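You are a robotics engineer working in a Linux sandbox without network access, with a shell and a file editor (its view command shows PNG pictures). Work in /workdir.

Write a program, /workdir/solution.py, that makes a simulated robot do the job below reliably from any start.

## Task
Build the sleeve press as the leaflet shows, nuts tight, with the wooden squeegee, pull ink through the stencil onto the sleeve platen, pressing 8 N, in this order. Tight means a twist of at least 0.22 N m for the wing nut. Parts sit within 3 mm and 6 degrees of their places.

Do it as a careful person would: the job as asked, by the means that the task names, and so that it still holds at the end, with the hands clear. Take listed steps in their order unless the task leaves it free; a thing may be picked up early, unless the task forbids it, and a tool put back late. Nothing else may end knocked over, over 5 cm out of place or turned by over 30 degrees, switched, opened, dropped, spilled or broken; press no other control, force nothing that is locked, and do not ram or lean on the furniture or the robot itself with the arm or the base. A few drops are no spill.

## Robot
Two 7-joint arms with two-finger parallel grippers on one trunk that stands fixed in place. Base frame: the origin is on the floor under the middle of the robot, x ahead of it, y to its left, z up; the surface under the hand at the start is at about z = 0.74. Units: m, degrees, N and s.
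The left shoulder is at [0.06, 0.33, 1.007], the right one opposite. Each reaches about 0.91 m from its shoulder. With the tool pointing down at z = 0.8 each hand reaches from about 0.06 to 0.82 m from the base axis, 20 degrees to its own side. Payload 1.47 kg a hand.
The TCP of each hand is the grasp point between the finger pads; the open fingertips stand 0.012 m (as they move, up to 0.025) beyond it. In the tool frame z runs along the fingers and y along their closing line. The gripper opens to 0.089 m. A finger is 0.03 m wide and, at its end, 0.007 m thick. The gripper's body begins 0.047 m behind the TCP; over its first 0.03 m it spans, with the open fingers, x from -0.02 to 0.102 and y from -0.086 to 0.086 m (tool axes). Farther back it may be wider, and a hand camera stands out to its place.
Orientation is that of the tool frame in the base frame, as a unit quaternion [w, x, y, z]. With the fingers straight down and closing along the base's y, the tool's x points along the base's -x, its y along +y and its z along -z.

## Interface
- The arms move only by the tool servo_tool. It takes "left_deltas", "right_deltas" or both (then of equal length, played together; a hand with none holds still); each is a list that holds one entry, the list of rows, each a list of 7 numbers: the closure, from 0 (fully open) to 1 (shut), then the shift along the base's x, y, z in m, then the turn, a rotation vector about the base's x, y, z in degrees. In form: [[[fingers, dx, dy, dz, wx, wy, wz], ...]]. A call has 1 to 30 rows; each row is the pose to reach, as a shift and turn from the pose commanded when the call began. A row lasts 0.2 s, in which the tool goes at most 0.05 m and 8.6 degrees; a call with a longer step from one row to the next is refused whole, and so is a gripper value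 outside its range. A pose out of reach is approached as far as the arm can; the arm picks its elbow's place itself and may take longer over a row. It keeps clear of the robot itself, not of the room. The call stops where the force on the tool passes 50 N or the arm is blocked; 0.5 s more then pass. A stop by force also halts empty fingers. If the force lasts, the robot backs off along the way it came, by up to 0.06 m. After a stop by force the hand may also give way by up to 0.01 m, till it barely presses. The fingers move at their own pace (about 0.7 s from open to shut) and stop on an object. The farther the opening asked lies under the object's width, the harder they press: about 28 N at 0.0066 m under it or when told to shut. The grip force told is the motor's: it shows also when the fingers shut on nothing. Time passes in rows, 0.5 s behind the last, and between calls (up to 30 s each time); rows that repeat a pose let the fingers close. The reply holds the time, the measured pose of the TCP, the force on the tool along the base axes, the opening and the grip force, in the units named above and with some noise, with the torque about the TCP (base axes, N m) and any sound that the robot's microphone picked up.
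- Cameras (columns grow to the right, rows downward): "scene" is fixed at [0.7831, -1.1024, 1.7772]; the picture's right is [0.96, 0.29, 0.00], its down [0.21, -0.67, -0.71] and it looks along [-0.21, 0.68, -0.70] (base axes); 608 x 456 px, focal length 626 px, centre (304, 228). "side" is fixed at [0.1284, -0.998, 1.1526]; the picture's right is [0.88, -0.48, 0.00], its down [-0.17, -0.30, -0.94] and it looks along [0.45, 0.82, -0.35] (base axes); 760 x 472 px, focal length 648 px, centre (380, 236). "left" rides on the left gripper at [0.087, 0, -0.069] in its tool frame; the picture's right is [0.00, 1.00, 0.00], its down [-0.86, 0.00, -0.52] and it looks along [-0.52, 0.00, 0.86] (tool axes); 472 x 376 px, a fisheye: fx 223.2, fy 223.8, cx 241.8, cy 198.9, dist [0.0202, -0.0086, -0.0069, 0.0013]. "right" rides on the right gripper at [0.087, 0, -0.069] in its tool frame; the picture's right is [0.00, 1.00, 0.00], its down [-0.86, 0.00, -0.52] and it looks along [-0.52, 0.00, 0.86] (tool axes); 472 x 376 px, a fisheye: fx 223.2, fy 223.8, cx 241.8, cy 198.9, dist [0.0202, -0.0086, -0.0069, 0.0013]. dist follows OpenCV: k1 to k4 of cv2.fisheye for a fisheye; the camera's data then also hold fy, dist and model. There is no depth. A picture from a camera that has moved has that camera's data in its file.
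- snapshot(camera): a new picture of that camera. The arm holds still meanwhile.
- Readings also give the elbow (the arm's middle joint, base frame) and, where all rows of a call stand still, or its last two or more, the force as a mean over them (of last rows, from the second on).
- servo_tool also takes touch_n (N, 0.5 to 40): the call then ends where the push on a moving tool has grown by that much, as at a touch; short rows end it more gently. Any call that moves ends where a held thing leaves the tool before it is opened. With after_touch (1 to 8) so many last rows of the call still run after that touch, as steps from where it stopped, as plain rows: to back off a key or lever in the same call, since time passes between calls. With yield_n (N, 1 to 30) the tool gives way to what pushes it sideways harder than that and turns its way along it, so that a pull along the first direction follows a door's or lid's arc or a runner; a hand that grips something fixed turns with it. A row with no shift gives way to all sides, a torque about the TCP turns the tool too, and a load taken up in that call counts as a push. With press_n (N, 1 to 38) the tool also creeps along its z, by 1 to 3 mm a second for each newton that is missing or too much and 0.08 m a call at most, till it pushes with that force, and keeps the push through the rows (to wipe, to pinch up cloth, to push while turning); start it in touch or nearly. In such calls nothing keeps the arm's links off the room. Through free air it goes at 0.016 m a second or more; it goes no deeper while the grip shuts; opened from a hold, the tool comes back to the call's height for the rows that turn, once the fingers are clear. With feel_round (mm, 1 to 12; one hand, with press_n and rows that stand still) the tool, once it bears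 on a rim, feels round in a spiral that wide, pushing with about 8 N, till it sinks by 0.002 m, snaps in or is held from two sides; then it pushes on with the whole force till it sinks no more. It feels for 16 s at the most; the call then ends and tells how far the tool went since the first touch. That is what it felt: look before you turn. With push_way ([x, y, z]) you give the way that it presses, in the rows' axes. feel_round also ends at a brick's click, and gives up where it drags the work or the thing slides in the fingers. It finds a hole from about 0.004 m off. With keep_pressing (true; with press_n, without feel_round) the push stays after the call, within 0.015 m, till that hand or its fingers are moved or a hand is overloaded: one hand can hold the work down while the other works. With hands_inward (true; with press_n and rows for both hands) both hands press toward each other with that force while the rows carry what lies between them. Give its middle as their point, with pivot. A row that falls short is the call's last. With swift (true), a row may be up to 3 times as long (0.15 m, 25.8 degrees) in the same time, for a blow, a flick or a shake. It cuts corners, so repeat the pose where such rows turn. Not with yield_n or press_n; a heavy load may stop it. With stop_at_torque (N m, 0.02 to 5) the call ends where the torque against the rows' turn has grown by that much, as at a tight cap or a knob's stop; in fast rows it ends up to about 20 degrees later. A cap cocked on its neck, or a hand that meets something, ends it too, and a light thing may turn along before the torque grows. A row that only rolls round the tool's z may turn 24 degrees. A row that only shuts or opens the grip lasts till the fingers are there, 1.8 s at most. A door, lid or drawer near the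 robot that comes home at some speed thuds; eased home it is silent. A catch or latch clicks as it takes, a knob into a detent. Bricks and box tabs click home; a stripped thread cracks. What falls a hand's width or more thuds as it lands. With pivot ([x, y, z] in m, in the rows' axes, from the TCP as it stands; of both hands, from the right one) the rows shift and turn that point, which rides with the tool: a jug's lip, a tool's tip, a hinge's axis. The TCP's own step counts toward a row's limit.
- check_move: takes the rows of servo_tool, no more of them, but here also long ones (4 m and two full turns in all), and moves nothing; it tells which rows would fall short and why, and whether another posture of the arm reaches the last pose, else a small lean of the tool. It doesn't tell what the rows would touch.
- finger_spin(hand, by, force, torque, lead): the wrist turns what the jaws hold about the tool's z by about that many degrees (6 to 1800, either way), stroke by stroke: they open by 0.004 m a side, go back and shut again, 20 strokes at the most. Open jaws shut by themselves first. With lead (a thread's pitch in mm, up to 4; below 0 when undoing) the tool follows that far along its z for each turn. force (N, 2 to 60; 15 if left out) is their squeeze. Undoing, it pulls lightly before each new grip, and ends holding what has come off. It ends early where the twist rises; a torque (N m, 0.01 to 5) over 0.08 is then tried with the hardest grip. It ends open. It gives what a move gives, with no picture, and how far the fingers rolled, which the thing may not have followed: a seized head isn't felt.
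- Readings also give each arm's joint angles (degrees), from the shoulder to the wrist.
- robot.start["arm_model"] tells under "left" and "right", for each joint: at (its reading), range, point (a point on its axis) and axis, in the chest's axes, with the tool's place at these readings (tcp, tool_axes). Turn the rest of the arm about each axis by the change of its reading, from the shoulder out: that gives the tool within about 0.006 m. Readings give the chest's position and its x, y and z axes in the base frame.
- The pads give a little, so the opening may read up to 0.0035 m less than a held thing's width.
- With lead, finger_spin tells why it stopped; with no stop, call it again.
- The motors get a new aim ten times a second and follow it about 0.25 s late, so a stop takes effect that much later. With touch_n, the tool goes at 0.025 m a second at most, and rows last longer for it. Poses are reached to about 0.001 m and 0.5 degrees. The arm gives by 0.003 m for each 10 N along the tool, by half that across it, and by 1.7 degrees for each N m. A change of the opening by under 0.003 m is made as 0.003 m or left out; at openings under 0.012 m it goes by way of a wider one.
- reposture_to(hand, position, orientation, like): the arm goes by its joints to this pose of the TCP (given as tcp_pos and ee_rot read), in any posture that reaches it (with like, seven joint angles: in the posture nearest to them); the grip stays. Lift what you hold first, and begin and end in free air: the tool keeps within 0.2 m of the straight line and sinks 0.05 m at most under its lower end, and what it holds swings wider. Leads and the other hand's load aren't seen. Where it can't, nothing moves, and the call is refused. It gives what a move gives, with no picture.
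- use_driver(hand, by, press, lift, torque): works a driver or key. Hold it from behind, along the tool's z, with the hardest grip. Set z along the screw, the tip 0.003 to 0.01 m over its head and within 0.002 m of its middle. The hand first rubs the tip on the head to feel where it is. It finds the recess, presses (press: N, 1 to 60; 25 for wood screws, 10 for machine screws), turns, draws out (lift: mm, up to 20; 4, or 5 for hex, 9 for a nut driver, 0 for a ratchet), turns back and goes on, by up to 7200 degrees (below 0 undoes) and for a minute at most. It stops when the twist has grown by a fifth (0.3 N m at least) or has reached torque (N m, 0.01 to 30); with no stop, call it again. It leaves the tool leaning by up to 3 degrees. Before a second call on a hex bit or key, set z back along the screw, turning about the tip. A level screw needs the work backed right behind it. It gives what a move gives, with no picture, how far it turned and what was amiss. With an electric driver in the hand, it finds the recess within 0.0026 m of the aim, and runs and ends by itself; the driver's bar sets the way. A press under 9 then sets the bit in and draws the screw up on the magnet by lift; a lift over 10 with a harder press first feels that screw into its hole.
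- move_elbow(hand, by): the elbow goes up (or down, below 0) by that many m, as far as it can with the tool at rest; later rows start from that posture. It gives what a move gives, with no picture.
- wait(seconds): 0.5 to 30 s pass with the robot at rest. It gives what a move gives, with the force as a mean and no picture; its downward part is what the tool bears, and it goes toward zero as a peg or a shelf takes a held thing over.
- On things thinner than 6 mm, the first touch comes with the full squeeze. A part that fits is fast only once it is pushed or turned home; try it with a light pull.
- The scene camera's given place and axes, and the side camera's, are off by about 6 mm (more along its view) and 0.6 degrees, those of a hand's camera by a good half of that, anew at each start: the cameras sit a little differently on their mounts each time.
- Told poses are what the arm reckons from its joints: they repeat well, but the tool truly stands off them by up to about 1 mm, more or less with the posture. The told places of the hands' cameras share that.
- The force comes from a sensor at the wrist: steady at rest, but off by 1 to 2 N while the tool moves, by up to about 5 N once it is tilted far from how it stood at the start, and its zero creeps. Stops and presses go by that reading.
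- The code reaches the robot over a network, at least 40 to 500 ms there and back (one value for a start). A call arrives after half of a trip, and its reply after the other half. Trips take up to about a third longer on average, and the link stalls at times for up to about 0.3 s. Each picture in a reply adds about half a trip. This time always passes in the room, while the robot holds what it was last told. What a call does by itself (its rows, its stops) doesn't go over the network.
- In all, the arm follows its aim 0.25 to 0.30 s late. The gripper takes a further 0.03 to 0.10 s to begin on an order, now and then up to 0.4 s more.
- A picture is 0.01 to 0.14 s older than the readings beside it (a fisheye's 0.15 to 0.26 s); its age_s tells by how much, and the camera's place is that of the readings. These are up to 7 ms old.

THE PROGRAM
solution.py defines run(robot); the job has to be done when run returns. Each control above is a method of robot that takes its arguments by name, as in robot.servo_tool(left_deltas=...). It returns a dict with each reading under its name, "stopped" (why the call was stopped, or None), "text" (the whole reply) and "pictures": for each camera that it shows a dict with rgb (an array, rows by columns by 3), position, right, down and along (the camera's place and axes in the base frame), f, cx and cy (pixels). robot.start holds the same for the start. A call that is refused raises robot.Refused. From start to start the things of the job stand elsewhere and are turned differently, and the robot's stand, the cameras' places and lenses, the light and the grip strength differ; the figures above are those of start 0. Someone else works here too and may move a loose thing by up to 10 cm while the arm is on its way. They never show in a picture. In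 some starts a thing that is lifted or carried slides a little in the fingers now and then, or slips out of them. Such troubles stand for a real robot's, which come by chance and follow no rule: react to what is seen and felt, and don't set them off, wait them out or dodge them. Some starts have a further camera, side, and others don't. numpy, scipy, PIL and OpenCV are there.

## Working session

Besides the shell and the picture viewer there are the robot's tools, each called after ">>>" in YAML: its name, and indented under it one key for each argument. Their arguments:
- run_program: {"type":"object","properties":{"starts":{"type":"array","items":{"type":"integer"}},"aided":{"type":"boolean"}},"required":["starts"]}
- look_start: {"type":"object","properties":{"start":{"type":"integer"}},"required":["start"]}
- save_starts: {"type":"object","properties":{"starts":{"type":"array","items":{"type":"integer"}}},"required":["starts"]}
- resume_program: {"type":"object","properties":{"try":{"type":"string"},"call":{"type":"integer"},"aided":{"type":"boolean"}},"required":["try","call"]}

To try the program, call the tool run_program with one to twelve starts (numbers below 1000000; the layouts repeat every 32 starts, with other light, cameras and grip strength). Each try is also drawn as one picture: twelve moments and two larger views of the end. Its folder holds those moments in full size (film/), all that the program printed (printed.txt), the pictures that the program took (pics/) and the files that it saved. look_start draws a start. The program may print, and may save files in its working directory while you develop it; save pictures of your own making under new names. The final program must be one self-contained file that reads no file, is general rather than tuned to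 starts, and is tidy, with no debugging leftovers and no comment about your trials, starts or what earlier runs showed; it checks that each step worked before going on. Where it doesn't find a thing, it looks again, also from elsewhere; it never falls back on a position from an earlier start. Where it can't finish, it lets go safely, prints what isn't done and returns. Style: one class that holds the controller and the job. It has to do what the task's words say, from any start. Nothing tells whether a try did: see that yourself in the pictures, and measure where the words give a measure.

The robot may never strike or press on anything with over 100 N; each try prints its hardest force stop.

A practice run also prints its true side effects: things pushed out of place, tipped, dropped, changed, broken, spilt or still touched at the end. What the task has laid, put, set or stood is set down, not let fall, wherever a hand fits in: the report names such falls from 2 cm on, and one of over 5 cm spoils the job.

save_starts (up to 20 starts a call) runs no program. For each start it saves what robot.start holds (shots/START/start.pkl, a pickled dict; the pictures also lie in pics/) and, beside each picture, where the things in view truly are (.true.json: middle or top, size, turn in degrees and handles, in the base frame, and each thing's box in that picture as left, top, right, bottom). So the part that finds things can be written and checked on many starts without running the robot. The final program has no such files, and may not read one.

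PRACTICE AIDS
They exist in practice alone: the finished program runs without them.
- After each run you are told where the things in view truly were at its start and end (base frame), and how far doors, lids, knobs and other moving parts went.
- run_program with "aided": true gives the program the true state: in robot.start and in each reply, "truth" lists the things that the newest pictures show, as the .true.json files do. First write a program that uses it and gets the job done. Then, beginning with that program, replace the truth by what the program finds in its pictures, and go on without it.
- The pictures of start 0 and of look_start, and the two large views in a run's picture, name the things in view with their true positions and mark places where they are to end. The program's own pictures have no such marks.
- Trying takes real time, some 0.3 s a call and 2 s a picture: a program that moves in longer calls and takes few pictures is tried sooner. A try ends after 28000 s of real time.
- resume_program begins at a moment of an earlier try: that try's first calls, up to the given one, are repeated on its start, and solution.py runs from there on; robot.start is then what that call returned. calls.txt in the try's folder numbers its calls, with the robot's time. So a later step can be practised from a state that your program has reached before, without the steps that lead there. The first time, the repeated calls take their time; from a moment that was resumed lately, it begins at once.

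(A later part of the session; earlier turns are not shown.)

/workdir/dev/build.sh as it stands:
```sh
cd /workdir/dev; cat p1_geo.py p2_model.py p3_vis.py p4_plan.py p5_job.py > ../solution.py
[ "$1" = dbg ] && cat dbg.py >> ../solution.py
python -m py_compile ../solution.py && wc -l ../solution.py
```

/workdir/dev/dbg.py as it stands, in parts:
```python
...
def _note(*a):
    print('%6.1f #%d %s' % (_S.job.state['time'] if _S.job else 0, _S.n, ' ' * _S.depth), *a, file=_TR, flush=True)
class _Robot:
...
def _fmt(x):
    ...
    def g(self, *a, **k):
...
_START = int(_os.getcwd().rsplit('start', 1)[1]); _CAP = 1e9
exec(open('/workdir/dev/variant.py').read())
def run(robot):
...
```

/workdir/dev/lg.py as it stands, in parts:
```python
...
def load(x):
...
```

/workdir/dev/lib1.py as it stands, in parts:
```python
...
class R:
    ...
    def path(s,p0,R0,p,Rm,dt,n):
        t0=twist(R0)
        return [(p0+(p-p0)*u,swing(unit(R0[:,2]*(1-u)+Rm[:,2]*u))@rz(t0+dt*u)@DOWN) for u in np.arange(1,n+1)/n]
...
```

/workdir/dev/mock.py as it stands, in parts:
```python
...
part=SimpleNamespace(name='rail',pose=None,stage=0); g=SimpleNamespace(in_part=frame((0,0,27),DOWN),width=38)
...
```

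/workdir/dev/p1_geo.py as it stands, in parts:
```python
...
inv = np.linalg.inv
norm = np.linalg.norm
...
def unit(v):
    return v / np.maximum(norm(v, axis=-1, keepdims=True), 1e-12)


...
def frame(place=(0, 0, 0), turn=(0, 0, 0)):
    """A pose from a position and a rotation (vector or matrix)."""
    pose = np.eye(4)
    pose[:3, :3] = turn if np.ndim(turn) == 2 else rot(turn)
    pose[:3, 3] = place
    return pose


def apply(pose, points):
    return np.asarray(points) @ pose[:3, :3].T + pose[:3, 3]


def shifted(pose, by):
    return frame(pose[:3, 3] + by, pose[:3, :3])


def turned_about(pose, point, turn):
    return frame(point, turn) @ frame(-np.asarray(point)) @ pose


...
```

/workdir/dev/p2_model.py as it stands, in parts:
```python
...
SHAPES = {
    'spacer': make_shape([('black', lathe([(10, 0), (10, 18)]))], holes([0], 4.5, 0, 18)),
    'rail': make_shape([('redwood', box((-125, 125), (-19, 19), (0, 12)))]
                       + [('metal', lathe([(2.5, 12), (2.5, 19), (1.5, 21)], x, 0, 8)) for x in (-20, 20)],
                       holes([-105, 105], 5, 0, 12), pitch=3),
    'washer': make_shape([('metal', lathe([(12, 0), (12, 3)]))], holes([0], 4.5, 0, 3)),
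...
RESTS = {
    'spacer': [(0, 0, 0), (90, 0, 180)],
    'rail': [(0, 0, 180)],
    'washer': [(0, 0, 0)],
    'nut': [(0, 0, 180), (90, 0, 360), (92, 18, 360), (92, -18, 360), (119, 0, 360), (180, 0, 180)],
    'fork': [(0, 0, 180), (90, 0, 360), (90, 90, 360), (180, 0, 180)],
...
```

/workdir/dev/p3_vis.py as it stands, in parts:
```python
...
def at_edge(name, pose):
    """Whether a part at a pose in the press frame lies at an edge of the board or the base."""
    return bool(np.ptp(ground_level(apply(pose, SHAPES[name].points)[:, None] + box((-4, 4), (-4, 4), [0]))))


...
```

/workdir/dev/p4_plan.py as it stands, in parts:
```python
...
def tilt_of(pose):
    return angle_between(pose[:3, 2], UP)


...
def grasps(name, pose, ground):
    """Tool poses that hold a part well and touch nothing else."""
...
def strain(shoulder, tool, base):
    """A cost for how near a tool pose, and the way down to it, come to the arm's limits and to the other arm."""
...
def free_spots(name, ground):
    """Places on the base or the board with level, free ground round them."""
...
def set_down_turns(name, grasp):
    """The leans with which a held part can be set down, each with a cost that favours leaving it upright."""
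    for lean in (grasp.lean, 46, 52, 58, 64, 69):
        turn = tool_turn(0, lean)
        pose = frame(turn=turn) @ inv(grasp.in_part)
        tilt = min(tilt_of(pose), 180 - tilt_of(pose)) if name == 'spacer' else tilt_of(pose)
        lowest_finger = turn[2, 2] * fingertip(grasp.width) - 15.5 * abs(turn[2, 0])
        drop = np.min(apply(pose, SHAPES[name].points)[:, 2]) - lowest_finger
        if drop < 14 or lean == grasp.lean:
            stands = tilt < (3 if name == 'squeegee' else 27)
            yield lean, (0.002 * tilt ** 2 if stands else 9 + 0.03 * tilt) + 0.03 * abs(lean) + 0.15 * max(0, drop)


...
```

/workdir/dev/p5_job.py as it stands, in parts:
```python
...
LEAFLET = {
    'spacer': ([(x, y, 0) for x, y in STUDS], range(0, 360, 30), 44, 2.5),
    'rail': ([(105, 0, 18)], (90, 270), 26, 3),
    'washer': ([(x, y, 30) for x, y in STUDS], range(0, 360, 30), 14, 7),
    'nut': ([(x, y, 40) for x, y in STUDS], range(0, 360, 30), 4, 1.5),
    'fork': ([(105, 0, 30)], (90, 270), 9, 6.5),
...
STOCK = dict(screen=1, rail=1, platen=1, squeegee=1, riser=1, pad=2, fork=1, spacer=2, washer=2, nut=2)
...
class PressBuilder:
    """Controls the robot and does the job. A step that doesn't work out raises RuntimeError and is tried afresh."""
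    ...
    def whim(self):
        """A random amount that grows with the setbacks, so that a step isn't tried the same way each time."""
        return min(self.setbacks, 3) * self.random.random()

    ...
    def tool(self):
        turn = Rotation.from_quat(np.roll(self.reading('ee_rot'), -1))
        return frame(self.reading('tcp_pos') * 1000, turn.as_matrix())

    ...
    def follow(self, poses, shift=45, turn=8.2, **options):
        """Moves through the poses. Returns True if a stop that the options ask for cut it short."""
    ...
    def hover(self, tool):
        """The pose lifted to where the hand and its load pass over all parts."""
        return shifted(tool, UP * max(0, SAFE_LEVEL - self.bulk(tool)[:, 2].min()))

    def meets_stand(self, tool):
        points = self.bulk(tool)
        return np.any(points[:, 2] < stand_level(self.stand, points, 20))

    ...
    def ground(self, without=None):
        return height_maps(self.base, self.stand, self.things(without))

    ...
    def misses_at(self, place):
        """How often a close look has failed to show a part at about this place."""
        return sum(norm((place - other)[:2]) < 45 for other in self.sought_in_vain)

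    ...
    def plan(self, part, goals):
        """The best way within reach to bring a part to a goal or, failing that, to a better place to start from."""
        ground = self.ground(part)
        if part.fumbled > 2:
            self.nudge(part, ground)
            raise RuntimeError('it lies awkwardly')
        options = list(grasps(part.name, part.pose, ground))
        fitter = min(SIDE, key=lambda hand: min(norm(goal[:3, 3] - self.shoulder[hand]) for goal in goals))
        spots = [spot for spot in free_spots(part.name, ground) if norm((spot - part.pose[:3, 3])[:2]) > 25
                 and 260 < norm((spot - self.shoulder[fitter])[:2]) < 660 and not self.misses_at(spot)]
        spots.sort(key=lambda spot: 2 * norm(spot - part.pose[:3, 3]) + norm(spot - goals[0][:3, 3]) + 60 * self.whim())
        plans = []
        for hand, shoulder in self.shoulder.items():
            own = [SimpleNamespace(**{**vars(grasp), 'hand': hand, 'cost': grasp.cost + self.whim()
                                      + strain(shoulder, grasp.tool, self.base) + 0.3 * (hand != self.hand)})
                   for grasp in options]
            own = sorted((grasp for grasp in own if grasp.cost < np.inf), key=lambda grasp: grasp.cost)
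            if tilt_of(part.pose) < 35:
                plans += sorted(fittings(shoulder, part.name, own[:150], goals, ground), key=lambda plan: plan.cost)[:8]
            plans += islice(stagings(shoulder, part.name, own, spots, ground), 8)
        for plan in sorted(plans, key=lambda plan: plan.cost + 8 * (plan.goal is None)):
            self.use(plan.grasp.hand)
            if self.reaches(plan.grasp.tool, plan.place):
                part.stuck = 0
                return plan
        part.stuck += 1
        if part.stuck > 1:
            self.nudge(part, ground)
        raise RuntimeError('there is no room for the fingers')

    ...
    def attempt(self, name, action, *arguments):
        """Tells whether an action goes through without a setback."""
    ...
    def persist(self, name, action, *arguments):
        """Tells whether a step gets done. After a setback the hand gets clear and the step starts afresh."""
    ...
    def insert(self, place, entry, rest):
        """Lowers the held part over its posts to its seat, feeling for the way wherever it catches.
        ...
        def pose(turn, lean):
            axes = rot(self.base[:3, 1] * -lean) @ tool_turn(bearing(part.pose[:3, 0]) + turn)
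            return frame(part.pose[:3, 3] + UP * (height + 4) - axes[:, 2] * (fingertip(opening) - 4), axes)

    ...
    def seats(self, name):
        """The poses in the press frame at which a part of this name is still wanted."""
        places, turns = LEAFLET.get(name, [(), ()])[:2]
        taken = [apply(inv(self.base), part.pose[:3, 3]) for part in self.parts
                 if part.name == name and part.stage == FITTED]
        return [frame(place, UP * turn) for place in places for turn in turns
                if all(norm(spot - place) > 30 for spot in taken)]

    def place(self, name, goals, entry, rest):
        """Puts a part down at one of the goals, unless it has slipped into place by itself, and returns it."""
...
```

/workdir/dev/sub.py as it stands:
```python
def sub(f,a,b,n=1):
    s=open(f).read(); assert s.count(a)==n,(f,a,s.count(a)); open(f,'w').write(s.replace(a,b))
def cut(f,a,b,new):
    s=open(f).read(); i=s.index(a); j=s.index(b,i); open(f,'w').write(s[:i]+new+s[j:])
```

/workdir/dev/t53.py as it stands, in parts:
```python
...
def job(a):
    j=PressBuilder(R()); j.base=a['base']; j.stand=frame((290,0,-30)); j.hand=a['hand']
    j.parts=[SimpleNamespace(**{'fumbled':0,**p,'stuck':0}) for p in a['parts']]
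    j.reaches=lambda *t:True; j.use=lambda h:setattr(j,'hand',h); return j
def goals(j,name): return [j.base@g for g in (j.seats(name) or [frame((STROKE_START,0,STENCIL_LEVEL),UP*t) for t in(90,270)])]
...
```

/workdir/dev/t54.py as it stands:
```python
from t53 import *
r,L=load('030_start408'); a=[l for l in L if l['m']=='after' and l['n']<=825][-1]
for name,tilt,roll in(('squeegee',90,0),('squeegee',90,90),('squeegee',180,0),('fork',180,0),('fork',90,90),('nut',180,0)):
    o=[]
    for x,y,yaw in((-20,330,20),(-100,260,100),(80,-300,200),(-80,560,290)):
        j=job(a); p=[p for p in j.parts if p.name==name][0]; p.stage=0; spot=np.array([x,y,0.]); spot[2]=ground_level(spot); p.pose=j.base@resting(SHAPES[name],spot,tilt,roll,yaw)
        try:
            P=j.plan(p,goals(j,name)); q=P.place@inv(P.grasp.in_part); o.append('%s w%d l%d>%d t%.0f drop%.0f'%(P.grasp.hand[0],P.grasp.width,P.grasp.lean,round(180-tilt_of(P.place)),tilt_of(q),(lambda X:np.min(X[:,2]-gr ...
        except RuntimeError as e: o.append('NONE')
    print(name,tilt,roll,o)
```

```bash
cd /workdir/dev && cat > /tmp/ed2.py <<'E'
import sys; sys.path.insert(0,'/workdir/dev')
from sub import *
P2,P3,P4,P5='p2_model.py','p3_vis.py','p4_plan.py','p5_job.py'
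sub(P4,"""        if drop < 14 or lean == grasp.lean:
            stands = tilt < (3 if name == 'squeegee' else 27)
            yield lean, (0.002 * tilt ** 2 if stands else 9 + 0.03 * tilt) + 0.03 * abs(lean) + 0.15 * max(0, drop)
""","""        if tilt < (3 if name == 'squeegee' else 27):
            cost = 0.002 * tilt ** 2
        else:
            cost = 9 + 0.03 * tilt + 6 * (tilt > 145) + min(2, *(0.01 * (tilt - rest[0]) ** 2 for rest in RESTS[name]))
        if drop < 14 or lean == grasp.lean:
            yield lean, cost + 0.03 * abs(lean) + 0.15 * max(0, drop)
""")
cut(P5,"        spots = [spot for spot in free_spots","        plans = []","""        spots = [spot for spot in free_spots(part.name, ground)
                 if norm((spot - part.pose[:3, 3])[:2]) > 25 and not self.misses_at(spot)]
        spots.sort(key=lambda spot: (not 260 < norm((spot - self.shoulder[fitter])[:2]) < 660, 60 * self.whim()
                                     + 2 * norm(spot - part.pose[:3, 3]) + norm(spot - goals[0][:3, 3])))
""")
E
python /tmp/ed2.py; python t54.py; cat > t55.py <<'E'
from t53 import *
for run,n in(('028_start335',273),('028_start341',393),('028_start322',231),('028_start328',284),('028_start347',394)):
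    r,L=load(run); a=[l for l in L if l['m']=='after' and l['k']=='plan' and l['n']==n][0]; j=job(a)
    m=re.search(r'#%d +pick nut<(\S+) (\S+) (\S+)\|[^\n]*'%n,open(r+'/trace.txt').read()); c=apply(j.base,[float(m[k]) for k in(1,2,3)])
    p=min((p for p in j.parts if p.name=='nut' and p.pose is not None),key=lambda p:norm(p.pose[:3,3]-c)); P=j.plan(p,goals(j,'nut'))
    print(m[0],'edge',at_edge('nut',inv(j.base)@p.pose),'w%d l%d>%d t%.0f'%(P.grasp.width,P.grasp.lean,round(180-tilt_of(P.place)),tilt_of(P.place@inv(P.grasp.in_part))),'%.1f'%P.cost, sorted({(g.width,g.lean) for g in grasps('nut',p.pose,j.ground(p))}))
E
python t55.py
```

```text
squeegee 90 0 ['l w60 l-26>64 t0 drop-0', 'l w60 l-26>64 t0 drop-0', 'r w60 l-26>64 t0 drop-0', 'l w60 l-26>64 t0 drop-0']
squeegee 90 90 ['l w22 l-26>64 t0 drop0', 'l w22 l-26>64 t0 drop0', 'r w22 l-26>64 t0 drop0', 'l w22 l-26>64 t0 drop-0']
squeegee 180 0 ['l w22 l-26>64 t90 drop0', 'l w22 l-26>64 t90 drop0', 'r w22 l-20>69 t91 drop-0', 'l w22 l-26>64 t90 drop0']
fork 180 0 ['l w16 l-26>64 t90 drop-0', 'l w16 l-26>64 t90 drop-0', 'r w16 l-20>69 t91 drop-0', 'l w16 l-26>64 t90 drop0']
fork 90 90 ['l w16 l-14>64 t12 drop-0', 'l w16 l-26>46 t18 drop-0', 'r w16 l-26>46 t18 drop0', 'l w16 l-26>46 t18 drop-0']
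nut 180 0 ['NONE', 'l w38 l0>64 t116 drop2', 'r w38 l0>64 t116 drop2', 'l w38 l0>64 t116 drop2']
#273  pick nut<85.7 -430.9 -10.0|88> t88 grasp(right w38 l0 g1) edge True w10 l-20>20 t90 14.7 [(10, -26), (10, -20), (10, -14), (10, -7), (10, 0), (10, 10), (10, 20), (38, -20), (38, -14), (38, -7), (38, 0), (38, 10), (38, 20)]
#393  pick nut<-166.0 -418.8 -6.5|64> t116 grasp(right w38 l-26 g1) edge True w10 l-20>20 t90 16.3 [(10, -26), (10, -20), (10, -14), (10, -7), (10, 0), (10, 10), (10, 20), (38, -26), (38, -20), (38, -14), (38, -7), (38, 0), (38, 10), (38, 20)]
#231  pick nut<-154.0 -227.8 -9.5|90> t90 grasp(right w38 l0 g1) edge True w10 l-14>14 t90 12.9 [(10, -26), (10, -20), (10, -14), (10, -7), (10, 0), (10, 10), (10, 20), (38, 0)]
#284  pick nut<-5.0 -118.1 11.1|68> t112 grasp(right w38 l-26 g1) edge True w10 l-20>20 t90 15.7 [(10, -26), (10, -20), (10, -14), (10, -7), (10, 0), (10, 10), (10, 20), (38, -26), (38, -20), (38, -14), (38, -7), (38, 0), (38, 10), (38, 20)]
#394  pick nut<-2.8 -446.3 -10.0|89> t89 grasp(right w38 l0 g1) edge True w10 l20>20 t90 13.2 [(10, -26), (10, -20), (10, -14), (10, -7), (10, 0), (10, 10), (10, 20), (38, -7), (38, 0), (38, 10)]
```

```bash
cd /workdir/dev && cat > variant.py <<'E'
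ATTEMPTS = 7; _CAP = 3000
_rng = np.random.default_rng(_START); _dropped = set()
_P = dict(spacer=.3, rail=.5, washer=.35, nut=.35, fork=.7, riser=.5, platen=.5, pad=.3, screen=.4, squeegee=1)
_pick0 = PressBuilder.pick
def _pick(self, part, grasp):
    _pick0(self, part, grasp)
    if id(part) in _dropped or _rng.random() > _P[part.name]: return
    _dropped.add(id(part)); T = self.tool(); seats = self.seats(part.name) or [frame((64, 0, 0))]
    way = (self.base @ seats[0] @ grasp.in_part - T)[:3, 3] * [1, 1, 0] * _rng.choice([0, _rng.random(), _rng.random()])
    end = self.hover(turned_about(shifted(T, way), T[:3, 3] + way, _rng.normal(0, 3, 3) * (1 if SHAPES[part.name].radius < 90 else .3)))
    if strain(self.shoulder[self.hand], end, self.base) > 4 or self.meets_stand(end): end = T
    self.follow([end]); _note('DROP', part.name, _fmt(self.tool()))
    self.opening[self.hand] = grasp.width + 5
    try: self.follow([shifted(end, unit(way + 1e-3) * [12, 12, 0])] * 2, shift=6)
    except RuntimeError: pass
    raise RuntimeError('DROP')
PressBuilder.pick = _pick
PressBuilder.screw_down = lambda self, part: None
_attempt0 = PressBuilder.attempt
_out = []
def _attempt(self, name, action, *a):
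    try: action(*a); return True
    except (RuntimeError, self.robot.Refused) as e:
        s = str(e); _note('SETBACK', name, s[:150]); _out.append(s if s == 'DROP' else '.'); return False
PressBuilder.attempt = _attempt
def _work(self):
    steps = [('b', self.get_bearings)] + [(n, self.fit, n) for n in LEAFLET for _ in range(STOCK[n])] + [('pull', self.pull), ('away', self.put_away)]
    line = []
    for s in steps:
        _out.clear(); ok = self.persist(*s)
        if _out or not ok: line.append(s[0] + ':' + ''.join(_out).replace('DROP', 'D') + ('' if ok else ' FAILED'))
        if not ok and s[0] in ('b', 'spacer', 'rail'): break
    self.attempt('park', self.park); print(' '.join(line))
PressBuilder.work = _work
E
cp variant.py variant_drop.txt; bash build.sh dbg; awk 'length>120{print FILENAME": "FNR}' p*.py; python mock.py 2>&1 | tail -12 | cut -c1-330
```

```text
1831 ../solution.py
insert ok 11 33.9
wing nut tightened with 0.45 N m
screw ok 92 122.4 2
stroke pulled with 8.7 N; 40% of the print shows
Traceback (most recent call last):
  File "/workdir/dev/mock.py", line 36, in <module>
    j.look_at_stencil=lambda:np.random.rand(50,3)+1; inked_share=lambda a,b:1; j.pull(); print('pull ok'); j.confirm=lambda p:0; j.put_away(); print('away')
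                                                                               ~~~~~~^^
  File "<string>", line 1734, in pull
RuntimeError: the print is not whole
```

```bash
cd /workdir/dev && sed -i '/^j.look_at_stencil=lambda/d' mock.py && python mock.py 2>&1 | tail -5 | cut -c1-230
```

```text
621 -90 ['nut l>r 0(0)', 'nut r>r 0(0)', 'nut l>l 8(2)', 'nut r>r 10(3)', 'fork l>r 0(3)', 'fork r>r 0(3)', 'pad l>l 0(0)', 'pad r>r 0(0)']
621 -40 ['nut l>r 0(1)', 'nut r>r 0(1)', 'nut l>l 2(3)', 'nut r>l 2(3)', 'fork l>r 6(2)', 'fork r>r 6(2)', 'pad l>l 0(0)', 'pad r>r 0(0)']
621 10 ['nut l>r 0(2)', 'nut r>r 0(2)', 'nut l>l 0(2)', 'nut r>l 0(2)', 'fork l>l 8(2)', 'fork r>r 10(2)', 'pad l>l 0(0)', 'pad r>r 0(0)']
571 110 ['nut l>l 0(1)', 'nut r>r 0(2)', 'nut l>l 0(0)', 'nut r>l 0(0)', 'fork l>l 0(0)', 'fork r>l 0(0)', 'pad l>l 0(0)', 'pad r>r 0(0)']
421 -90 ['nut l>l 0(2)', 'nut r>r 0(0)', 'nut l>l 0(0)', 'nut r>r 0(0)', 'fork l>l 0(0)', 'fork r>r 0(0)', 'pad l>l 0(0)', 'pad r>r 0(0)']
```

>>> run_program:
  starts: [416,417,419,421,422,426,428,431,432,433,440,447]
  aided: true

```text
start 416: the program ran to its end; ended at 3001 s after 1799 calls; force stops 0; side effects: sp pad1 on the floor; picture: runs/031_start416/film.png
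truly, at the start (base frame, m): rail spacer middle [0.388, -0.295, 0.761], turned 10.0 degrees; rail washer middle [0.581, -0.455, 0.762], turned -90.0 degrees; rail spacer middle [0.38, -0.399, 0.761], turned -22.0 degrees; rail washer middle [0.581, -0.511, 0.762], turned -90.0 degrees; register rail middle [0.745, -0.399, 0.759], turned -22.0 degrees; platen riser middle [0.521, -0.387, 0.761], turned -90.0 degrees; sleeve platen middle [0.521, -0.298, 0.758], turned -90.0 degrees; sleeve screen middle [0.565, 0.265, 0.769], turned -90.0 degrees; wing nut middle [0.529, -0.522, 0.76], turned -140.0 degrees; screen pad middle [0.355, -0.048, 0.767], turned 102.0 degrees; wing nut middle [0.387, -0.482, 0.76], turned 144.0 degrees; screen pad middle [0.372, 0.152, 0.767], turned -39.0 degrees; register fork middle [0.381, 0.296, 0.76], turned -54.0 degrees; wooden squeegee middle [0.477, 0.139, 0.789], turned 23.0 degrees; press base middle [0.521, -0.09, 0.783], turned -90.0 degrees; press board middle [0.521, -0.09, 0.755], turned -90.0 degrees
truly, at the end (base frame, m): rail spacer middle [0.626, -0.195, 0.779], turned 24.0 degrees; rail washer middle [0.626, -0.196, 0.802], turned -113.0 degrees; rail spacer middle [0.626, 0.014, 0.779], turned -12.0 degrees; rail washer middle [0.626, 0.015, 0.802], turned -54.0 degrees; register rail middle [0.626, -0.089, 0.798], turned 90.0 degrees; platen riser middle [0.517, -0.09, 0.779], turned -90.0 degrees; sleeve platen middle [0.517, -0.091, 0.793], turned -90.0 degrees; sleeve screen middle [0.526, 0.039, 0.811], turned -101.0 degrees; wing nut middle [0.626, -0.195, 0.82], turned -179.0 degrees; screen pad middle [0.412, -0.145, 0.792], turned -43.0 degrees; wing nut middle [0.626, 0.015, 0.82], turned -180.0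 degrees; screen pad middle [-0.096, 0.359, 0.015], turned -64.0 degrees; register fork middle [0.626, -0.089, 0.812], turned -90.0 degrees; wooden squeegee middle [0.47, 0.065, 0.792], turned -6.0 degrees; press base middle [0.522, -0.09, 0.783], turned -90.0 degrees; press board middle [0.521, -0.09, 0.755], turned -90.0 degrees
stopped 'cap'
t=3001 calls=1800 pics=673 cpu=423 mem=275

start 417: the program ran to its end; ended at 3001 s after 1448 calls; force stops 0; side effects: sp pad0 on the floor; picture: runs/031_start417/film.png
truly, at the start (base frame, m): rail spacer middle [0.478, -0.277, 0.761], turned -113.0 degrees; rail washer middle [0.631, -0.355, 0.762], turned -90.0 degrees; rail spacer middle [0.377, -0.357, 0.749], turned 99.0 degrees; rail washer middle [0.631, -0.411, 0.762], turned -90.0 degrees; register rail middle [0.696, -0.295, 0.762], turned -90.0 degrees; platen riser middle [0.571, -0.287, 0.761], turned -90.0 degrees; sleeve platen middle [0.571, -0.198, 0.758], turned -90.0 degrees; sleeve screen middle [0.615, 0.365, 0.769], turned -90.0 degrees; wing nut middle [0.401, -0.156, 0.75], turned 68.0 degrees; screen pad middle [0.412, -0.087, 0.767], turned -41.0 degrees; wing nut middle [0.454, -0.425, 0.76], turned 32.0 degrees; screen pad middle [0.525, 0.198, 0.767], turned -39.0 degrees; register fork middle [0.417, 0.395, 0.76], turned 101.0 degrees; wooden squeegee middle [0.407, 0.305, 0.789], turned 85.0 degrees; press base middle [0.571, 0.01, 0.783], turned -90.0 degrees; press board middle [0.571, 0.01, 0.755], turned -90.0 degrees
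truly, at the end (base frame, m): rail spacer middle [0.676, -0.094, 0.779], turned -110.0 degrees; rail washer middle [0.677, -0.094, 0.802], turned -105.0 degrees; rail spacer middle [0.676, 0.115, 0.779], turned -143.0 degrees; rail washer middle [0.675, 0.115, 0.801], turned -38.0 degrees; register rail middle [0.675, 0.011, 0.798], turned 90.0 degrees; platen riser middle [0.567, 0.011, 0.779], turned -90.0 degrees; sleeve platen middle [0.567, 0.011, 0.793], turned -90.0 degrees; sleeve screen middle [0.615, 0.364, 0.769], turned -89.0 degrees; wing nut middle [0.676, -0.095, 0.82], turned -178.0 degrees; screen pad middle [0.141, -0.215, 0.021], turned -100.0 degrees; wing nut middle [0.676, 0.115, 0.82], turned -180.0 degrees; screen pad middle [0.462, -0.045, 0.792], turned -135.0 degrees; register fork middle [0.675, 0.011, 0.812], turned 90.0 degrees; wooden squeegee middle [0.407, 0.305, 0.789], turned 85.0 degrees; press base middle [0.572, 0.01, 0.783], turned -90.0 degrees; press board middle [0.571, 0.01, 0.755], turned -90.0 degrees
stopped 'cap'
t=3000 calls=1449 pics=477 cpu=279 mem=276

start 419: the program ran to its end; ended at 2142 s after 1296 calls; force stops 0; side effects: none; picture: runs/031_start419/film.png
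truly, at the start (base frame, m): rail spacer middle [0.317, -0.3, 0.761], turned -170.0 degrees; rail washer middle [0.531, -0.305, 0.762], turned -90.0 degrees; rail spacer middle [0.44, -0.318, 0.761], turned 162.0 degrees; rail washer middle [0.531, -0.361, 0.762], turned -90.0 degrees; register rail middle [0.596, -0.245, 0.762], turned -90.0 degrees; platen riser middle [0.487, -0.31, 0.761], turned 0.0 degrees; sleeve platen middle [0.471, -0.148, 0.758], turned -90.0 degrees; sleeve screen middle [0.515, 0.415, 0.769], turned -90.0 degrees; wing nut middle [0.297, -0.086, 0.749], turned 128.0 degrees; screen pad middle [0.335, 0.24, 0.767], turned 169.0 degrees; wing nut middle [0.382, -0.28, 0.76], turned -74.0 degrees; screen pad middle [0.368, 0.49, 0.767], turned -122.0 degrees; register fork middle [0.349, 0.362, 0.76], turned -73.0 degrees; wooden squeegee middle [0.449, 0.271, 0.789], turned 142.0 degrees; press base middle [0.471, 0.06, 0.783], turned -90.0 degrees; press board middle [0.471, 0.06, 0.755], turned -90.0 degrees
truly, at the end (base frame, m): rail washer middle [0.577, -0.045, 0.801], turned -83.0 degrees; rail spacer middle [0.576, -0.045, 0.779], turned 173.0 degrees; rail washer middle [0.577, 0.165, 0.802], turned -95.0 degrees; register rail middle [0.577, 0.059, 0.798], turned -90.0 degrees; platen riser middle [0.468, 0.059, 0.779], turned 90.0 degrees; sleeve platen middle [0.468, 0.061, 0.793], turned -90.0 degrees; sleeve screen middle [0.477, 0.059, 0.809], turned -90.0 degrees; wing nut middle [0.577, -0.045, 0.82], turned -1.0 degrees; screen pad middle [0.363, 0.004, 0.792], turned 104.0 degrees; wing nut middle [0.577, 0.165, 0.82], turned -179.0 degrees; screen pad middle [0.362, 0.114, 0.792], turned 159.0 degrees; register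 fork middle [0.577, 0.059, 0.812], turned -89.0 degrees; wooden squeegee middle [0.453, -0.181, 0.789], turned 128.0 degrees; red t-shirt middle [0.51, -0.637, 0.766], its own corners (two of the hem, then the upper outer ends) [[0.503, -0.655, 0.741], [0.561, -0.621, 0.741], [0.597, -0.599, 0.745], [0.437, -0.703, 0.741]], the middle of its top edge [0.625, -0.636, 0.741], 24% lying open
stroke pulled with 9.2 N; 91% of the print shows
rail:D. washer:.. nut:D nut:.. fork:D riser:D pad:D pad:.D screen:D pull:..D away:....... FAILED
t=2142 calls=1296 pics=335 cpu=173 mem=274

start 421: the program ran to its end; ended at 2087 s after 1025 calls; force stops 0; side effects: none; picture: runs/031_start421/film.png
truly, at the start (base frame, m): rail spacer middle [0.59, -0.42, 0.761], turned 124.0 degrees; rail washer middle [0.631, -0.405, 0.762], turned -90.0 degrees; rail spacer middle [0.409, -0.33, 0.761], turned -76.0 degrees; rail washer middle [0.631, -0.461, 0.762], turned -90.0 degrees; register rail middle [0.696, -0.345, 0.762], turned -90.0 degrees; platen riser middle [0.571, -0.337, 0.761], turned -90.0 degrees; sleeve platen middle [0.571, -0.248, 0.758], turned -90.0 degrees; sleeve screen middle [0.615, 0.315, 0.769], turned -90.0 degrees; wing nut middle [0.41, -0.389, 0.76], turned 139.0 degrees; screen pad middle [0.427, 0.133, 0.767], turned -19.0 degrees; wing nut middle [0.492, -0.487, 0.76], turned 150.0 degrees; screen pad middle [0.405, 0.357, 0.767], turned -64.0 degrees; register fork middle [0.403, 0.237, 0.758], turned -165.0 degrees; wooden squeegee middle [0.536, 0.145, 0.789], turned 148.0 degrees; press base middle [0.571, -0.04, 0.783], turned -90.0 degrees; press board middle [0.571, -0.04, 0.755], turned -90.0 degrees
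truly, at the end (base frame, m): rail spacer middle [0.675, 0.066, 0.779], turned 114.0 degrees; rail washer middle [0.675, -0.144, 0.801], turned -90.0 degrees; rail spacer middle [0.675, -0.145, 0.779], turned -54.0 degrees; rail washer middle [0.675, 0.066, 0.801], turned 1.0 degrees; register rail middle [0.675, -0.039, 0.798], turned -90.0 degrees; platen riser middle [0.567, -0.04, 0.779], turned -90.0 degrees; sleeve platen middle [0.567, -0.039, 0.793], turned -90.0 degrees; sleeve screen middle [0.574, -0.038, 0.809], turned -90.0 degrees; wing nut middle [0.675, -0.144, 0.82], turned -2.0 degrees; screen pad middle [0.461, -0.095, 0.792], turned 98.0 degrees; wing nut middle [0.675, 0.066, 0.82], turned 179.0 degrees; screen pad middle [0.461, 0.015, 0.792], turned 81.0 degrees; register fork middle [0.675, -0.039, 0.812], turned -90.0 degrees; wooden squeegee middle [0.536, 0.146, 0.789], turned 148.0 degrees
stroke pulled with 9.0 N; 100% of the print shows
spacer:D. rail:D nut:D fork:D pad:D pad:. pull:D away:.
t=2086 calls=1025 pics=238 cpu=116 mem=273

start 422: the program ran to its end; ended at 1507 s after 870 calls; force stops 0; side effects: none; picture: runs/031_start422/film.png
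truly, at the start (base frame, m): rail spacer middle [0.325, -0.002, 0.749], turned -87.0 degrees; rail washer middle [0.581, -0.305, 0.762], turned -90.0 degrees; rail spacer middle [0.373, -0.369, 0.761], turned 151.0 degrees; rail washer middle [0.581, -0.361, 0.762], turned -90.0 degrees; register rail middle [0.646, -0.245, 0.762], turned -90.0 degrees; platen riser middle [0.503, -0.233, 0.761], turned -90.0 degrees; sleeve platen middle [0.521, -0.148, 0.758], turned -90.0 degrees; sleeve screen middle [0.565, 0.415, 0.769], turned -90.0 degrees; wing nut middle [0.361, -0.205, 0.76], turned 164.0 degrees; screen pad middle [0.42, 0.5, 0.767], turned -131.0 degrees; wing nut middle [0.522, -0.384, 0.76], turned -97.0 degrees; screen pad middle [0.395, 0.355, 0.767], turned 75.0 degrees; register fork middle [0.346, 0.472, 0.757], turned -47.0 degrees; wooden squeegee middle [0.441, 0.278, 0.789], turned 169.0 degrees; press base middle [0.521, 0.06, 0.783], turned -90.0 degrees; press board middle [0.521, 0.06, 0.755], turned -90.0 degrees
truly, at the end (base frame, m): rail spacer middle [0.625, 0.165, 0.779], turned 96.0 degrees; rail washer middle [0.625, -0.044, 0.802], turned -90.0 degrees; rail spacer middle [0.625, -0.045, 0.779], turned 152.0 degrees; rail washer middle [0.626, 0.166, 0.802], turned -22.0 degrees; register rail middle [0.625, 0.06, 0.798], turned 90.0 degrees; platen riser middle [0.448, -0.099, 0.77], turned -158.0 degrees; sleeve platen middle [0.516, 0.061, 0.792], turned -90.0 degrees; sleeve screen middle [0.524, 0.061, 0.809], turned -90.0 degrees; wing nut middle [0.625, -0.045, 0.82], turned 179.0 degrees; screen pad middle [0.411, 0.115, 0.792], turned 132.0 degrees; wing nut middle [0.625, 0.165, 0.82], turned -149.0 degrees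; screen pad middle [0.411, 0.005, 0.792], turned 94.0 degrees; register fork middle [0.625, 0.06, 0.812], turned -90.0 degrees; wooden squeegee middle [0.443, 0.278, 0.789], turned 169.0 degrees; red t-shirt middle [0.56, -0.637, 0.766], its own corners (two of the hem, then the upper outer ends) [[0.552, -0.655, 0.741], [0.611, -0.621, 0.741], [0.647, -0.599, 0.745], [0.487, -0.703, 0.741]], the middle of its top edge [0.675, -0.637, 0.741], 24% lying open
stroke pulled with 8.1 N; 100% of the print shows
rail:D fork:D riser:D...... FAILED pull:D..
t=1506 calls=870 pics=213 cpu=130 mem=273

start 426: the program ran to its end; ended at 2252 s after 1277 calls; force stops 0; side effects: none; picture: runs/031_start426/film.png
truly, at the start (base frame, m): rail spacer middle [0.481, -0.234, 0.761], turned 65.0 degrees; rail washer middle [0.681, -0.405, 0.762], turned -90.0 degrees; rail spacer middle [0.436, -0.033, 0.749], turned 86.0 degrees; rail washer middle [0.681, -0.461, 0.762], turned -90.0 degrees; register rail middle [0.746, -0.345, 0.762], turned -90.0 degrees; platen riser middle [0.468, -0.343, 0.761], turned -26.0 degrees; sleeve platen middle [0.621, -0.248, 0.758], turned -90.0 degrees; sleeve screen middle [0.665, 0.315, 0.769], turned -90.0 degrees; wing nut middle [0.464, -0.443, 0.76], turned -35.0 degrees; screen pad middle [0.604, 0.142, 0.767], turned 0.0 degrees; wing nut middle [0.625, -0.359, 0.76], turned -72.0 degrees; screen pad middle [0.507, 0.201, 0.767], turned -89.0 degrees; register fork middle [0.457, 0.38, 0.758], turned 174.0 degrees; wooden squeegee middle [0.661, 0.17, 0.789], turned -90.0 degrees; press base middle [0.621, -0.04, 0.783], turned -90.0 degrees; press board middle [0.621, -0.04, 0.755], turned -90.0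 degrees
truly, at the end (base frame, m): rail spacer middle [0.726, -0.144, 0.779], turned 68.0 degrees; rail washer middle [0.68, -0.404, 0.762], turned -127.0 degrees; rail spacer middle [0.726, 0.065, 0.779], turned -62.0 degrees; rail washer middle [0.674, -0.463, 0.761], turned -86.0 degrees; register rail middle [0.726, -0.04, 0.798], turned 90.0 degrees; platen riser middle [0.617, -0.039, 0.779], turned -90.0 degrees; sleeve platen middle [0.618, -0.04, 0.793], turned -89.0 degrees; sleeve screen middle [0.626, -0.04, 0.809], turned -90.0 degrees; wing nut middle [0.726, 0.066, 0.82], turned 1.0 degrees; screen pad middle [0.512, -0.095, 0.792], turned 92.0 degrees; wing nut middle [0.726, -0.144, 0.82], turned -31.0 degrees; screen pad middle [0.512, 0.015, 0.792], turned -106.0 degrees; register fork middle [0.726, -0.04, 0.812], turned 90.0 degrees; wooden squeegee middle [0.667, 0.165, 0.789], turned -90.0 degrees
spacer:D washer:....... FAILED washer:....... FAILED nut:.D nut:..D fork:D riser:D pad:D screen:D... pull:D...... FAILED away:.
t=2252 calls=1277 pics=359 cpu=293 mem=274

start 428: the program ran to its end; ended at 456 s after 241 calls; force stops 0; side effects: none; picture: runs/031_start428/film.png
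truly, at the start (base frame, m): rail spacer middle [0.466, -0.464, 0.761], turned 90.0 degrees; rail washer middle [0.581, -0.405, 0.762], turned -90.0 degrees; rail spacer middle [0.431, -0.4, 0.761], turned 157.0 degrees; rail washer middle [0.581, -0.461, 0.762], turned -90.0 degrees; register rail middle [0.646, -0.345, 0.762], turned -90.0 degrees; platen riser middle [0.521, -0.337, 0.761], turned -90.0 degrees; sleeve platen middle [0.521, -0.248, 0.758], turned -90.0 degrees; sleeve screen middle [0.565, 0.315, 0.769], turned -90.0 degrees; wing nut middle [0.498, -0.378, 0.76], turned 10.0 degrees; screen pad middle [0.357, 0.097, 0.767], turned 18.0 degrees; wing nut middle [0.371, -0.408, 0.76], turned -157.0 degrees; screen pad middle [0.46, 0.178, 0.767], turned 68.0 degrees; register fork middle [0.377, 0.306, 0.76], turned -96.0 degrees; wooden squeegee middle [0.371, 0.387, 0.789], turned -16.0 degrees; press base middle [0.521, -0.04, 0.783], turned -90.0 degrees; press board middle [0.521, -0.04, 0.755], turned -90.0 degrees
truly, at the end (base frame, m): rail spacer middle [0.625, 0.065, 0.779], turned 109.0 degrees; rail washer middle [0.581, -0.405, 0.762], turned -90.0 degrees; rail spacer middle [0.626, -0.145, 0.779], turned -165.0 degrees; rail washer middle [0.581, -0.461, 0.762], turned -90.0 degrees; register rail middle [0.722, -0.169, 0.75], turned -86.0 degrees; platen riser middle [0.521, -0.337, 0.761], turned -90.0 degrees; sleeve platen middle [0.521, -0.248, 0.758], turned -90.0 degrees; sleeve screen middle [0.565, 0.315, 0.769], turned -90.0 degrees; wing nut middle [0.495, -0.378, 0.76], turned 10.0 degrees; screen pad middle [0.36, 0.098, 0.767], turned 18.0 degrees; wing nut middle [0.368, -0.409, 0.759], turned -158.0 degrees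; screen pad middle [0.459, 0.178, 0.767], turned 158.0 degrees; register fork middle [0.377, 0.306, 0.76], turned -96.0 degrees; wooden squeegee middle [0.371, 0.387, 0.789], turned -16.0 degrees
spacer:.. rail:D...... FAILED
t=456 calls=241 pics=75 cpu=71 mem=274

start 431: the program ran to its end; ended at 1264 s after 727 calls; force stops 0; side effects: none; picture: runs/031_start431/film.png
truly, at the start (base frame, m): rail spacer middle [0.361, -0.171, 0.761], turned -114.0 degrees; rail washer middle [0.581, -0.305, 0.762], turned -90.0 degrees; rail spacer middle [0.415, -0.295, 0.761], turned 94.0 degrees; rail washer middle [0.581, -0.361, 0.762], turned -90.0 degrees; register rail middle [0.739, -0.234, 0.759], turned -172.0 degrees; platen riser middle [0.499, -0.355, 0.761], turned -150.0 degrees; sleeve platen middle [0.521, -0.148, 0.758], turned -90.0 degrees; sleeve screen middle [0.565, 0.415, 0.769], turned -90.0 degrees; wing nut middle [0.617, -0.374, 0.76], turned 90.0 degrees; screen pad middle [0.343, 0.182, 0.762], turned -164.0 degrees; wing nut middle [0.653, -0.306, 0.76], turned 121.0 degrees; screen pad middle [0.359, 0.492, 0.767], turned -52.0 degrees; register fork middle [0.392, 0.446, 0.76], turned -171.0 degrees; wooden squeegee middle [0.561, 0.27, 0.789], turned -90.0 degrees; press base middle [0.521, 0.06, 0.783], turned -90.0 degrees; press board middle [0.521, 0.06, 0.755], turned -90.0 degrees
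truly, at the end (base frame, m): rail spacer middle [0.626, -0.045, 0.779], turned 116.0 degrees; rail washer middle [0.581, -0.305, 0.762], turned -90.0 degrees; rail spacer middle [0.474, -0.15, 0.773], turned 88.0 degrees; rail washer middle [0.581, -0.361, 0.762], turned -90.0 degrees; register rail middle [0.74, -0.234, 0.759], turned -172.0 degrees; platen riser middle [0.499, -0.355, 0.761], turned -149.0 degrees; sleeve platen middle [0.521, -0.148, 0.758], turned -90.0 degrees; sleeve screen middle [0.565, 0.415, 0.769], turned -90.0 degrees; wing nut middle [0.617, -0.372, 0.76], turned 90.0 degrees; screen pad middle [0.343, 0.182, 0.762], turned -165.0 degrees; wing nut middle [0.655, -0.309, 0.76], turned 121.0 degrees; screen pad middle [0.36, 0.49, 0.767], turned -58.0 degrees; register fork middle [0.392, 0.446, 0.76], turned -171.0 degrees; wooden squeegee middle [0.561, 0.27, 0.789], turned -90.0 degrees; red t-shirt middle [0.56, -0.637, 0.766], its own corners (two of the hem, then the upper outer ends) [[0.552, -0.655, 0.741], [0.611, -0.621, 0.741], [0.647, -0.599, 0.745], [0.487, -0.703, 0.741]], the middle of its top edge [0.675, -0.637, 0.741], 24% lying open
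spacer:D spacer:D...... FAILED
t=1264 calls=727 pics=304 cpu=260 mem=274

start 432: the program ran to its end; ended at 1974 s after 1097 calls; force stops 0; side effects: none; picture: runs/031_start432/film.png
truly, at the start (base frame, m): rail spacer middle [0.472, -0.088, 0.761], turned -100.0 degrees; rail washer middle [0.581, -0.255, 0.762], turned -90.0 degrees; rail spacer middle [0.579, -0.195, 0.761], turned 58.0 degrees; rail washer middle [0.581, -0.311, 0.762], turned -90.0 degrees; register rail middle [0.646, -0.195, 0.762], turned -90.0 degrees; platen riser middle [0.503, -0.258, 0.761], turned 150.0 degrees; sleeve platen middle [0.347, 0.131, 0.755], turned 0.0 degrees; sleeve screen middle [0.565, 0.465, 0.769], turned -90.0 degrees; wing nut middle [0.361, -0.121, 0.76], turned -24.0 degrees; screen pad middle [0.408, 0.553, 0.767], turned 15.0 degrees; wing nut middle [0.421, -0.315, 0.76], turned -19.0 degrees; screen pad middle [0.356, 0.384, 0.767], turned -53.0 degrees; register fork middle [0.365, 0.453, 0.76], turned 20.0 degrees; wooden squeegee middle [0.484, 0.332, 0.789], turned -20.0 degrees; press base middle [0.521, 0.11, 0.783], turned -90.0 degrees; press board middle [0.521, 0.11, 0.755], turned -90.0 degrees
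truly, at the end (base frame, m): rail spacer middle [0.625, 0.004, 0.779], turned -26.0 degrees; rail washer middle [0.625, 0.005, 0.801], turned 9.0 degrees; rail spacer middle [0.626, 0.215, 0.779], turned 64.0 degrees; rail washer middle [0.625, 0.215, 0.801], turned -99.0 degrees; register rail middle [0.625, 0.11, 0.798], turned -90.0 degrees; platen riser middle [0.518, 0.109, 0.779], turned -90.0 degrees; sleeve platen middle [0.518, 0.111, 0.793], turned 90.0 degrees; sleeve screen middle [0.525, 0.11, 0.809], turned -90.0 degrees; wing nut middle [0.626, 0.005, 0.82], turned 0.0 degrees; screen pad middle [0.412, 0.165, 0.792], turned -79.0 degrees; wing nut middle [0.626, 0.215, 0.82], turned 90.0 degrees; screen pad middle [0.412, 0.055, 0.792], turned 85.0 degrees; register fork middle [0.625, 0.11, 0.812], turned -90.0 degrees; wooden squeegee middle [0.484, 0.332, 0.789], turned 160.0 degrees; red t-shirt middle [0.56, -0.587, 0.766], its own corners (two of the hem, then the upper outer ends) [[0.552, -0.605, 0.741], [0.611, -0.571, 0.741], [0.647, -0.549, 0.745], [0.487, -0.653, 0.741]], the middle of its top edge [0.675, -0.587, 0.741], 24% lying open
stroke pulled with 8.2 N; 100% of the print shows
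rail:D washer:D washer:D nut:D nut:D... fork:D.. riser:D pad:D pad:D pull:D.
t=1974 calls=1097 pics=279 cpu=181 mem=274

start 433: the program ran to its end; ended at 2436 s after 1244 calls; force stops 0; side effects: none; picture: runs/031_start433/film.png
truly, at the start (base frame, m): rail spacer middle [0.528, -0.431, 0.761], turned -115.0 degrees; rail washer middle [0.681, -0.455, 0.762], turned -90.0 degrees; rail spacer middle [0.476, -0.45, 0.761], turned 6.0 degrees; rail washer middle [0.681, -0.511, 0.762], turned -90.0 degrees; register rail middle [0.746, -0.395, 0.762], turned -90.0 degrees; platen riser middle [0.621, -0.387, 0.761], turned -90.0 degrees; sleeve platen middle [0.621, -0.298, 0.758], turned -90.0 degrees; sleeve screen middle [0.665, 0.265, 0.769], turned -90.0 degrees; wing nut middle [0.555, -0.507, 0.76], turned 156.0 degrees; screen pad middle [0.516, 0.158, 0.767], turned -63.0 degrees; wing nut middle [0.452, -0.521, 0.752], turned 69.0 degrees; screen pad middle [0.578, 0.139, 0.767], turned 41.0 degrees; register fork middle [0.472, 0.248, 0.76], turned -123.0 degrees; wooden squeegee middle [0.64, 0.079, 0.789], turned -2.0 degrees
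truly, at the end (base frame, m): rail spacer middle [0.725, -0.195, 0.779], turned -102.0 degrees; rail washer middle [0.724, -0.195, 0.802], turned -90.0 degrees; rail spacer middle [0.725, 0.016, 0.779], turned 30.0 degrees; rail washer middle [0.689, -0.514, 0.761], turned -107.0 degrees; register rail middle [0.725, -0.09, 0.798], turned 90.0 degrees; platen riser middle [0.617, -0.089, 0.779], turned -90.0 degrees; sleeve platen middle [0.616, -0.09, 0.793], turned -90.0 degrees; sleeve screen middle [0.624, -0.09, 0.809], turned -90.0 degrees; wing nut middle [0.725, -0.195, 0.82], turned 120.0 degrees; screen pad middle [0.511, -0.035, 0.792], turned -66.0 degrees; wing nut middle [0.596, -0.244, 0.76], turned 49.0 degrees; screen pad middle [0.511, -0.145, 0.792], turned 87.0 degrees; register fork middle [0.725, -0.09, 0.812], turned 90.0 degrees; wooden squeegee middle [0.64, 0.079, 0.789], turned -1.0 degrees
stroke pulled with 7.4 N; 100% of the print shows
rail:D washer:D...... FAILED nut:D nut:D...... FAILED fork:D riser:D pad:D pull:D..
t=2436 calls=1244 pics=349 cpu=291 mem=274

start 440: the program ran to its end; ended at 2396 s after 1404 calls; force stops 0; side effects: sp pad0 on the floor; picture: runs/031_start440/film.png
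truly, at the start (base frame, m): rail spacer middle [0.581, -0.462, 0.749], turned 179.0 degrees; rail washer middle [0.631, -0.355, 0.762], turned -90.0 degrees; rail spacer middle [0.483, -0.417, 0.761], turned -22.0 degrees; rail washer middle [0.631, -0.411, 0.762], turned -90.0 degrees; register rail middle [0.696, -0.295, 0.762], turned -90.0 degrees; platen riser middle [0.431, -0.304, 0.761], turned 0.0 degrees; sleeve platen middle [0.571, -0.198, 0.758], turned -90.0 degrees; sleeve screen middle [0.615, 0.365, 0.769], turned -90.0 degrees; wing nut middle [0.41, -0.399, 0.76], turned -73.0 degrees; screen pad middle [0.371, -0.05, 0.755], turned -148.0 degrees; wing nut middle [0.578, -0.283, 0.76], turned 36.0 degrees; screen pad middle [0.384, 0.293, 0.761], turned 160.0 degrees; register fork middle [0.408, 0.457, 0.757], turned -15.0 degrees; wooden squeegee middle [0.557, 0.221, 0.789], turned 53.0 degrees; press base middle [0.571, 0.01, 0.783], turned -90.0 degrees; press board middle [0.571, 0.01, 0.755], turned -90.0 degrees
truly, at the end (base frame, m): rail spacer middle [0.674, 0.116, 0.779], turned 133.0 degrees; rail washer middle [0.676, -0.095, 0.802], turned -94.0 degrees; rail spacer middle [0.676, -0.094, 0.779], turned -29.0 degrees; rail washer middle [0.675, 0.116, 0.801], turned 54.0 degrees; register rail middle [0.675, 0.011, 0.798], turned 90.0 degrees; platen riser middle [0.566, 0.011, 0.779], turned -90.0 degrees; sleeve platen middle [0.567, 0.011, 0.793], turned -90.0 degrees; sleeve screen middle [0.575, 0.01, 0.809], turned -90.0 degrees; wing nut middle [0.675, 0.116, 0.82], turned -179.0 degrees; screen pad middle [0.052, 0.259, 0.015], turned -18.0 degrees; wing nut middle [0.676, -0.094, 0.82], turned -179.0 degrees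; screen pad middle [0.462, -0.045, 0.792], turned 152.0 degrees; register fork middle [0.675, 0.011, 0.812], turned 90.0 degrees; wooden squeegee middle [0.559, 0.219, 0.789], turned -127.0 degrees
stroke pulled with 7.7 N; 100% of the print shows
spacer:D washer:D washer:D nut:. fork:D pad:D...... FAILED pull:D
t=2396 calls=1404 pics=463 cpu=226 mem=273

start 447: the program ran to its end; ended at 1525 s after 837 calls; force stops 0; side effects: none; picture: runs/031_start447/film.png
truly, at the start (base frame, m): rail spacer middle [0.347, -0.192, 0.761], turned 75.0 degrees; rail washer middle [0.531, -0.305, 0.762], turned -90.0 degrees; rail spacer middle [0.462, -0.288, 0.761], turned 30.0 degrees; rail washer middle [0.531, -0.361, 0.762], turned -90.0 degrees; register rail middle [0.596, -0.245, 0.762], turned -90.0 degrees; platen riser middle [0.438, -0.384, 0.761], turned 101.0 degrees; sleeve platen middle [0.471, -0.148, 0.758], turned -90.0 degrees; sleeve screen middle [0.515, 0.415, 0.769], turned -90.0 degrees; wing nut middle [0.423, -0.232, 0.76], turned 5.0 degrees; screen pad middle [0.291, 0.449, 0.755], turned -176.0 degrees; wing nut middle [0.333, -0.297, 0.76], turned -114.0 degrees; screen pad middle [0.402, 0.229, 0.767], turned 73.0 degrees; register fork middle [0.413, 0.304, 0.76], turned 177.0 degrees; wooden squeegee middle [0.326, 0.395, 0.789], turned -8.0 degrees; press base middle [0.471, 0.06, 0.783], turned -90.0 degrees; press board middle [0.471, 0.06, 0.755], turned -90.0 degrees
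truly, at the end (base frame, m): rail spacer middle [0.575, -0.044, 0.779], turned 69.0 degrees; rail washer middle [0.575, -0.044, 0.801], turned -90.0 degrees; rail spacer middle [0.575, 0.166, 0.779], turned 63.0 degrees; rail washer middle [0.575, 0.166, 0.801], turned 6.0 degrees; register rail middle [0.575, 0.061, 0.798], turned 90.0 degrees; platen riser middle [0.465, 0.06, 0.779], turned 89.0 degrees; sleeve platen middle [0.467, 0.061, 0.793], turned -90.0 degrees; sleeve screen middle [0.475, 0.061, 0.809], turned -90.0 degrees; wing nut middle [0.575, -0.044, 0.82], turned 0.0 degrees; screen pad middle [0.361, 0.115, 0.792], turned 142.0 degrees; wing nut middle [0.575, 0.166, 0.82], turned -150.0 degrees; screen pad middle [0.361, 0.005, 0.792], turned -158.0 degrees; register fork middle [0.575, 0.061, 0.812], turned 90.0 degrees; wooden squeegee middle [0.33, 0.396, 0.789], turned -8.0 degrees; red t-shirt middle [0.51, -0.637, 0.766], its own corners (two of the hem, then the upper outer ends) [[0.503, -0.655, 0.741], [0.561, -0.621, 0.741], [0.597, -0.599, 0.745], [0.437, -0.703, 0.741]], the middle of its top edge [0.625, -0.636, 0.741], 24% lying open
stroke pulled with 7.8 N; 100% of the print shows
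rail:D fork:D platen:. pad:D screen:D pull:D
t=1524 calls=837 pics=203 cpu=101 mem=274
```

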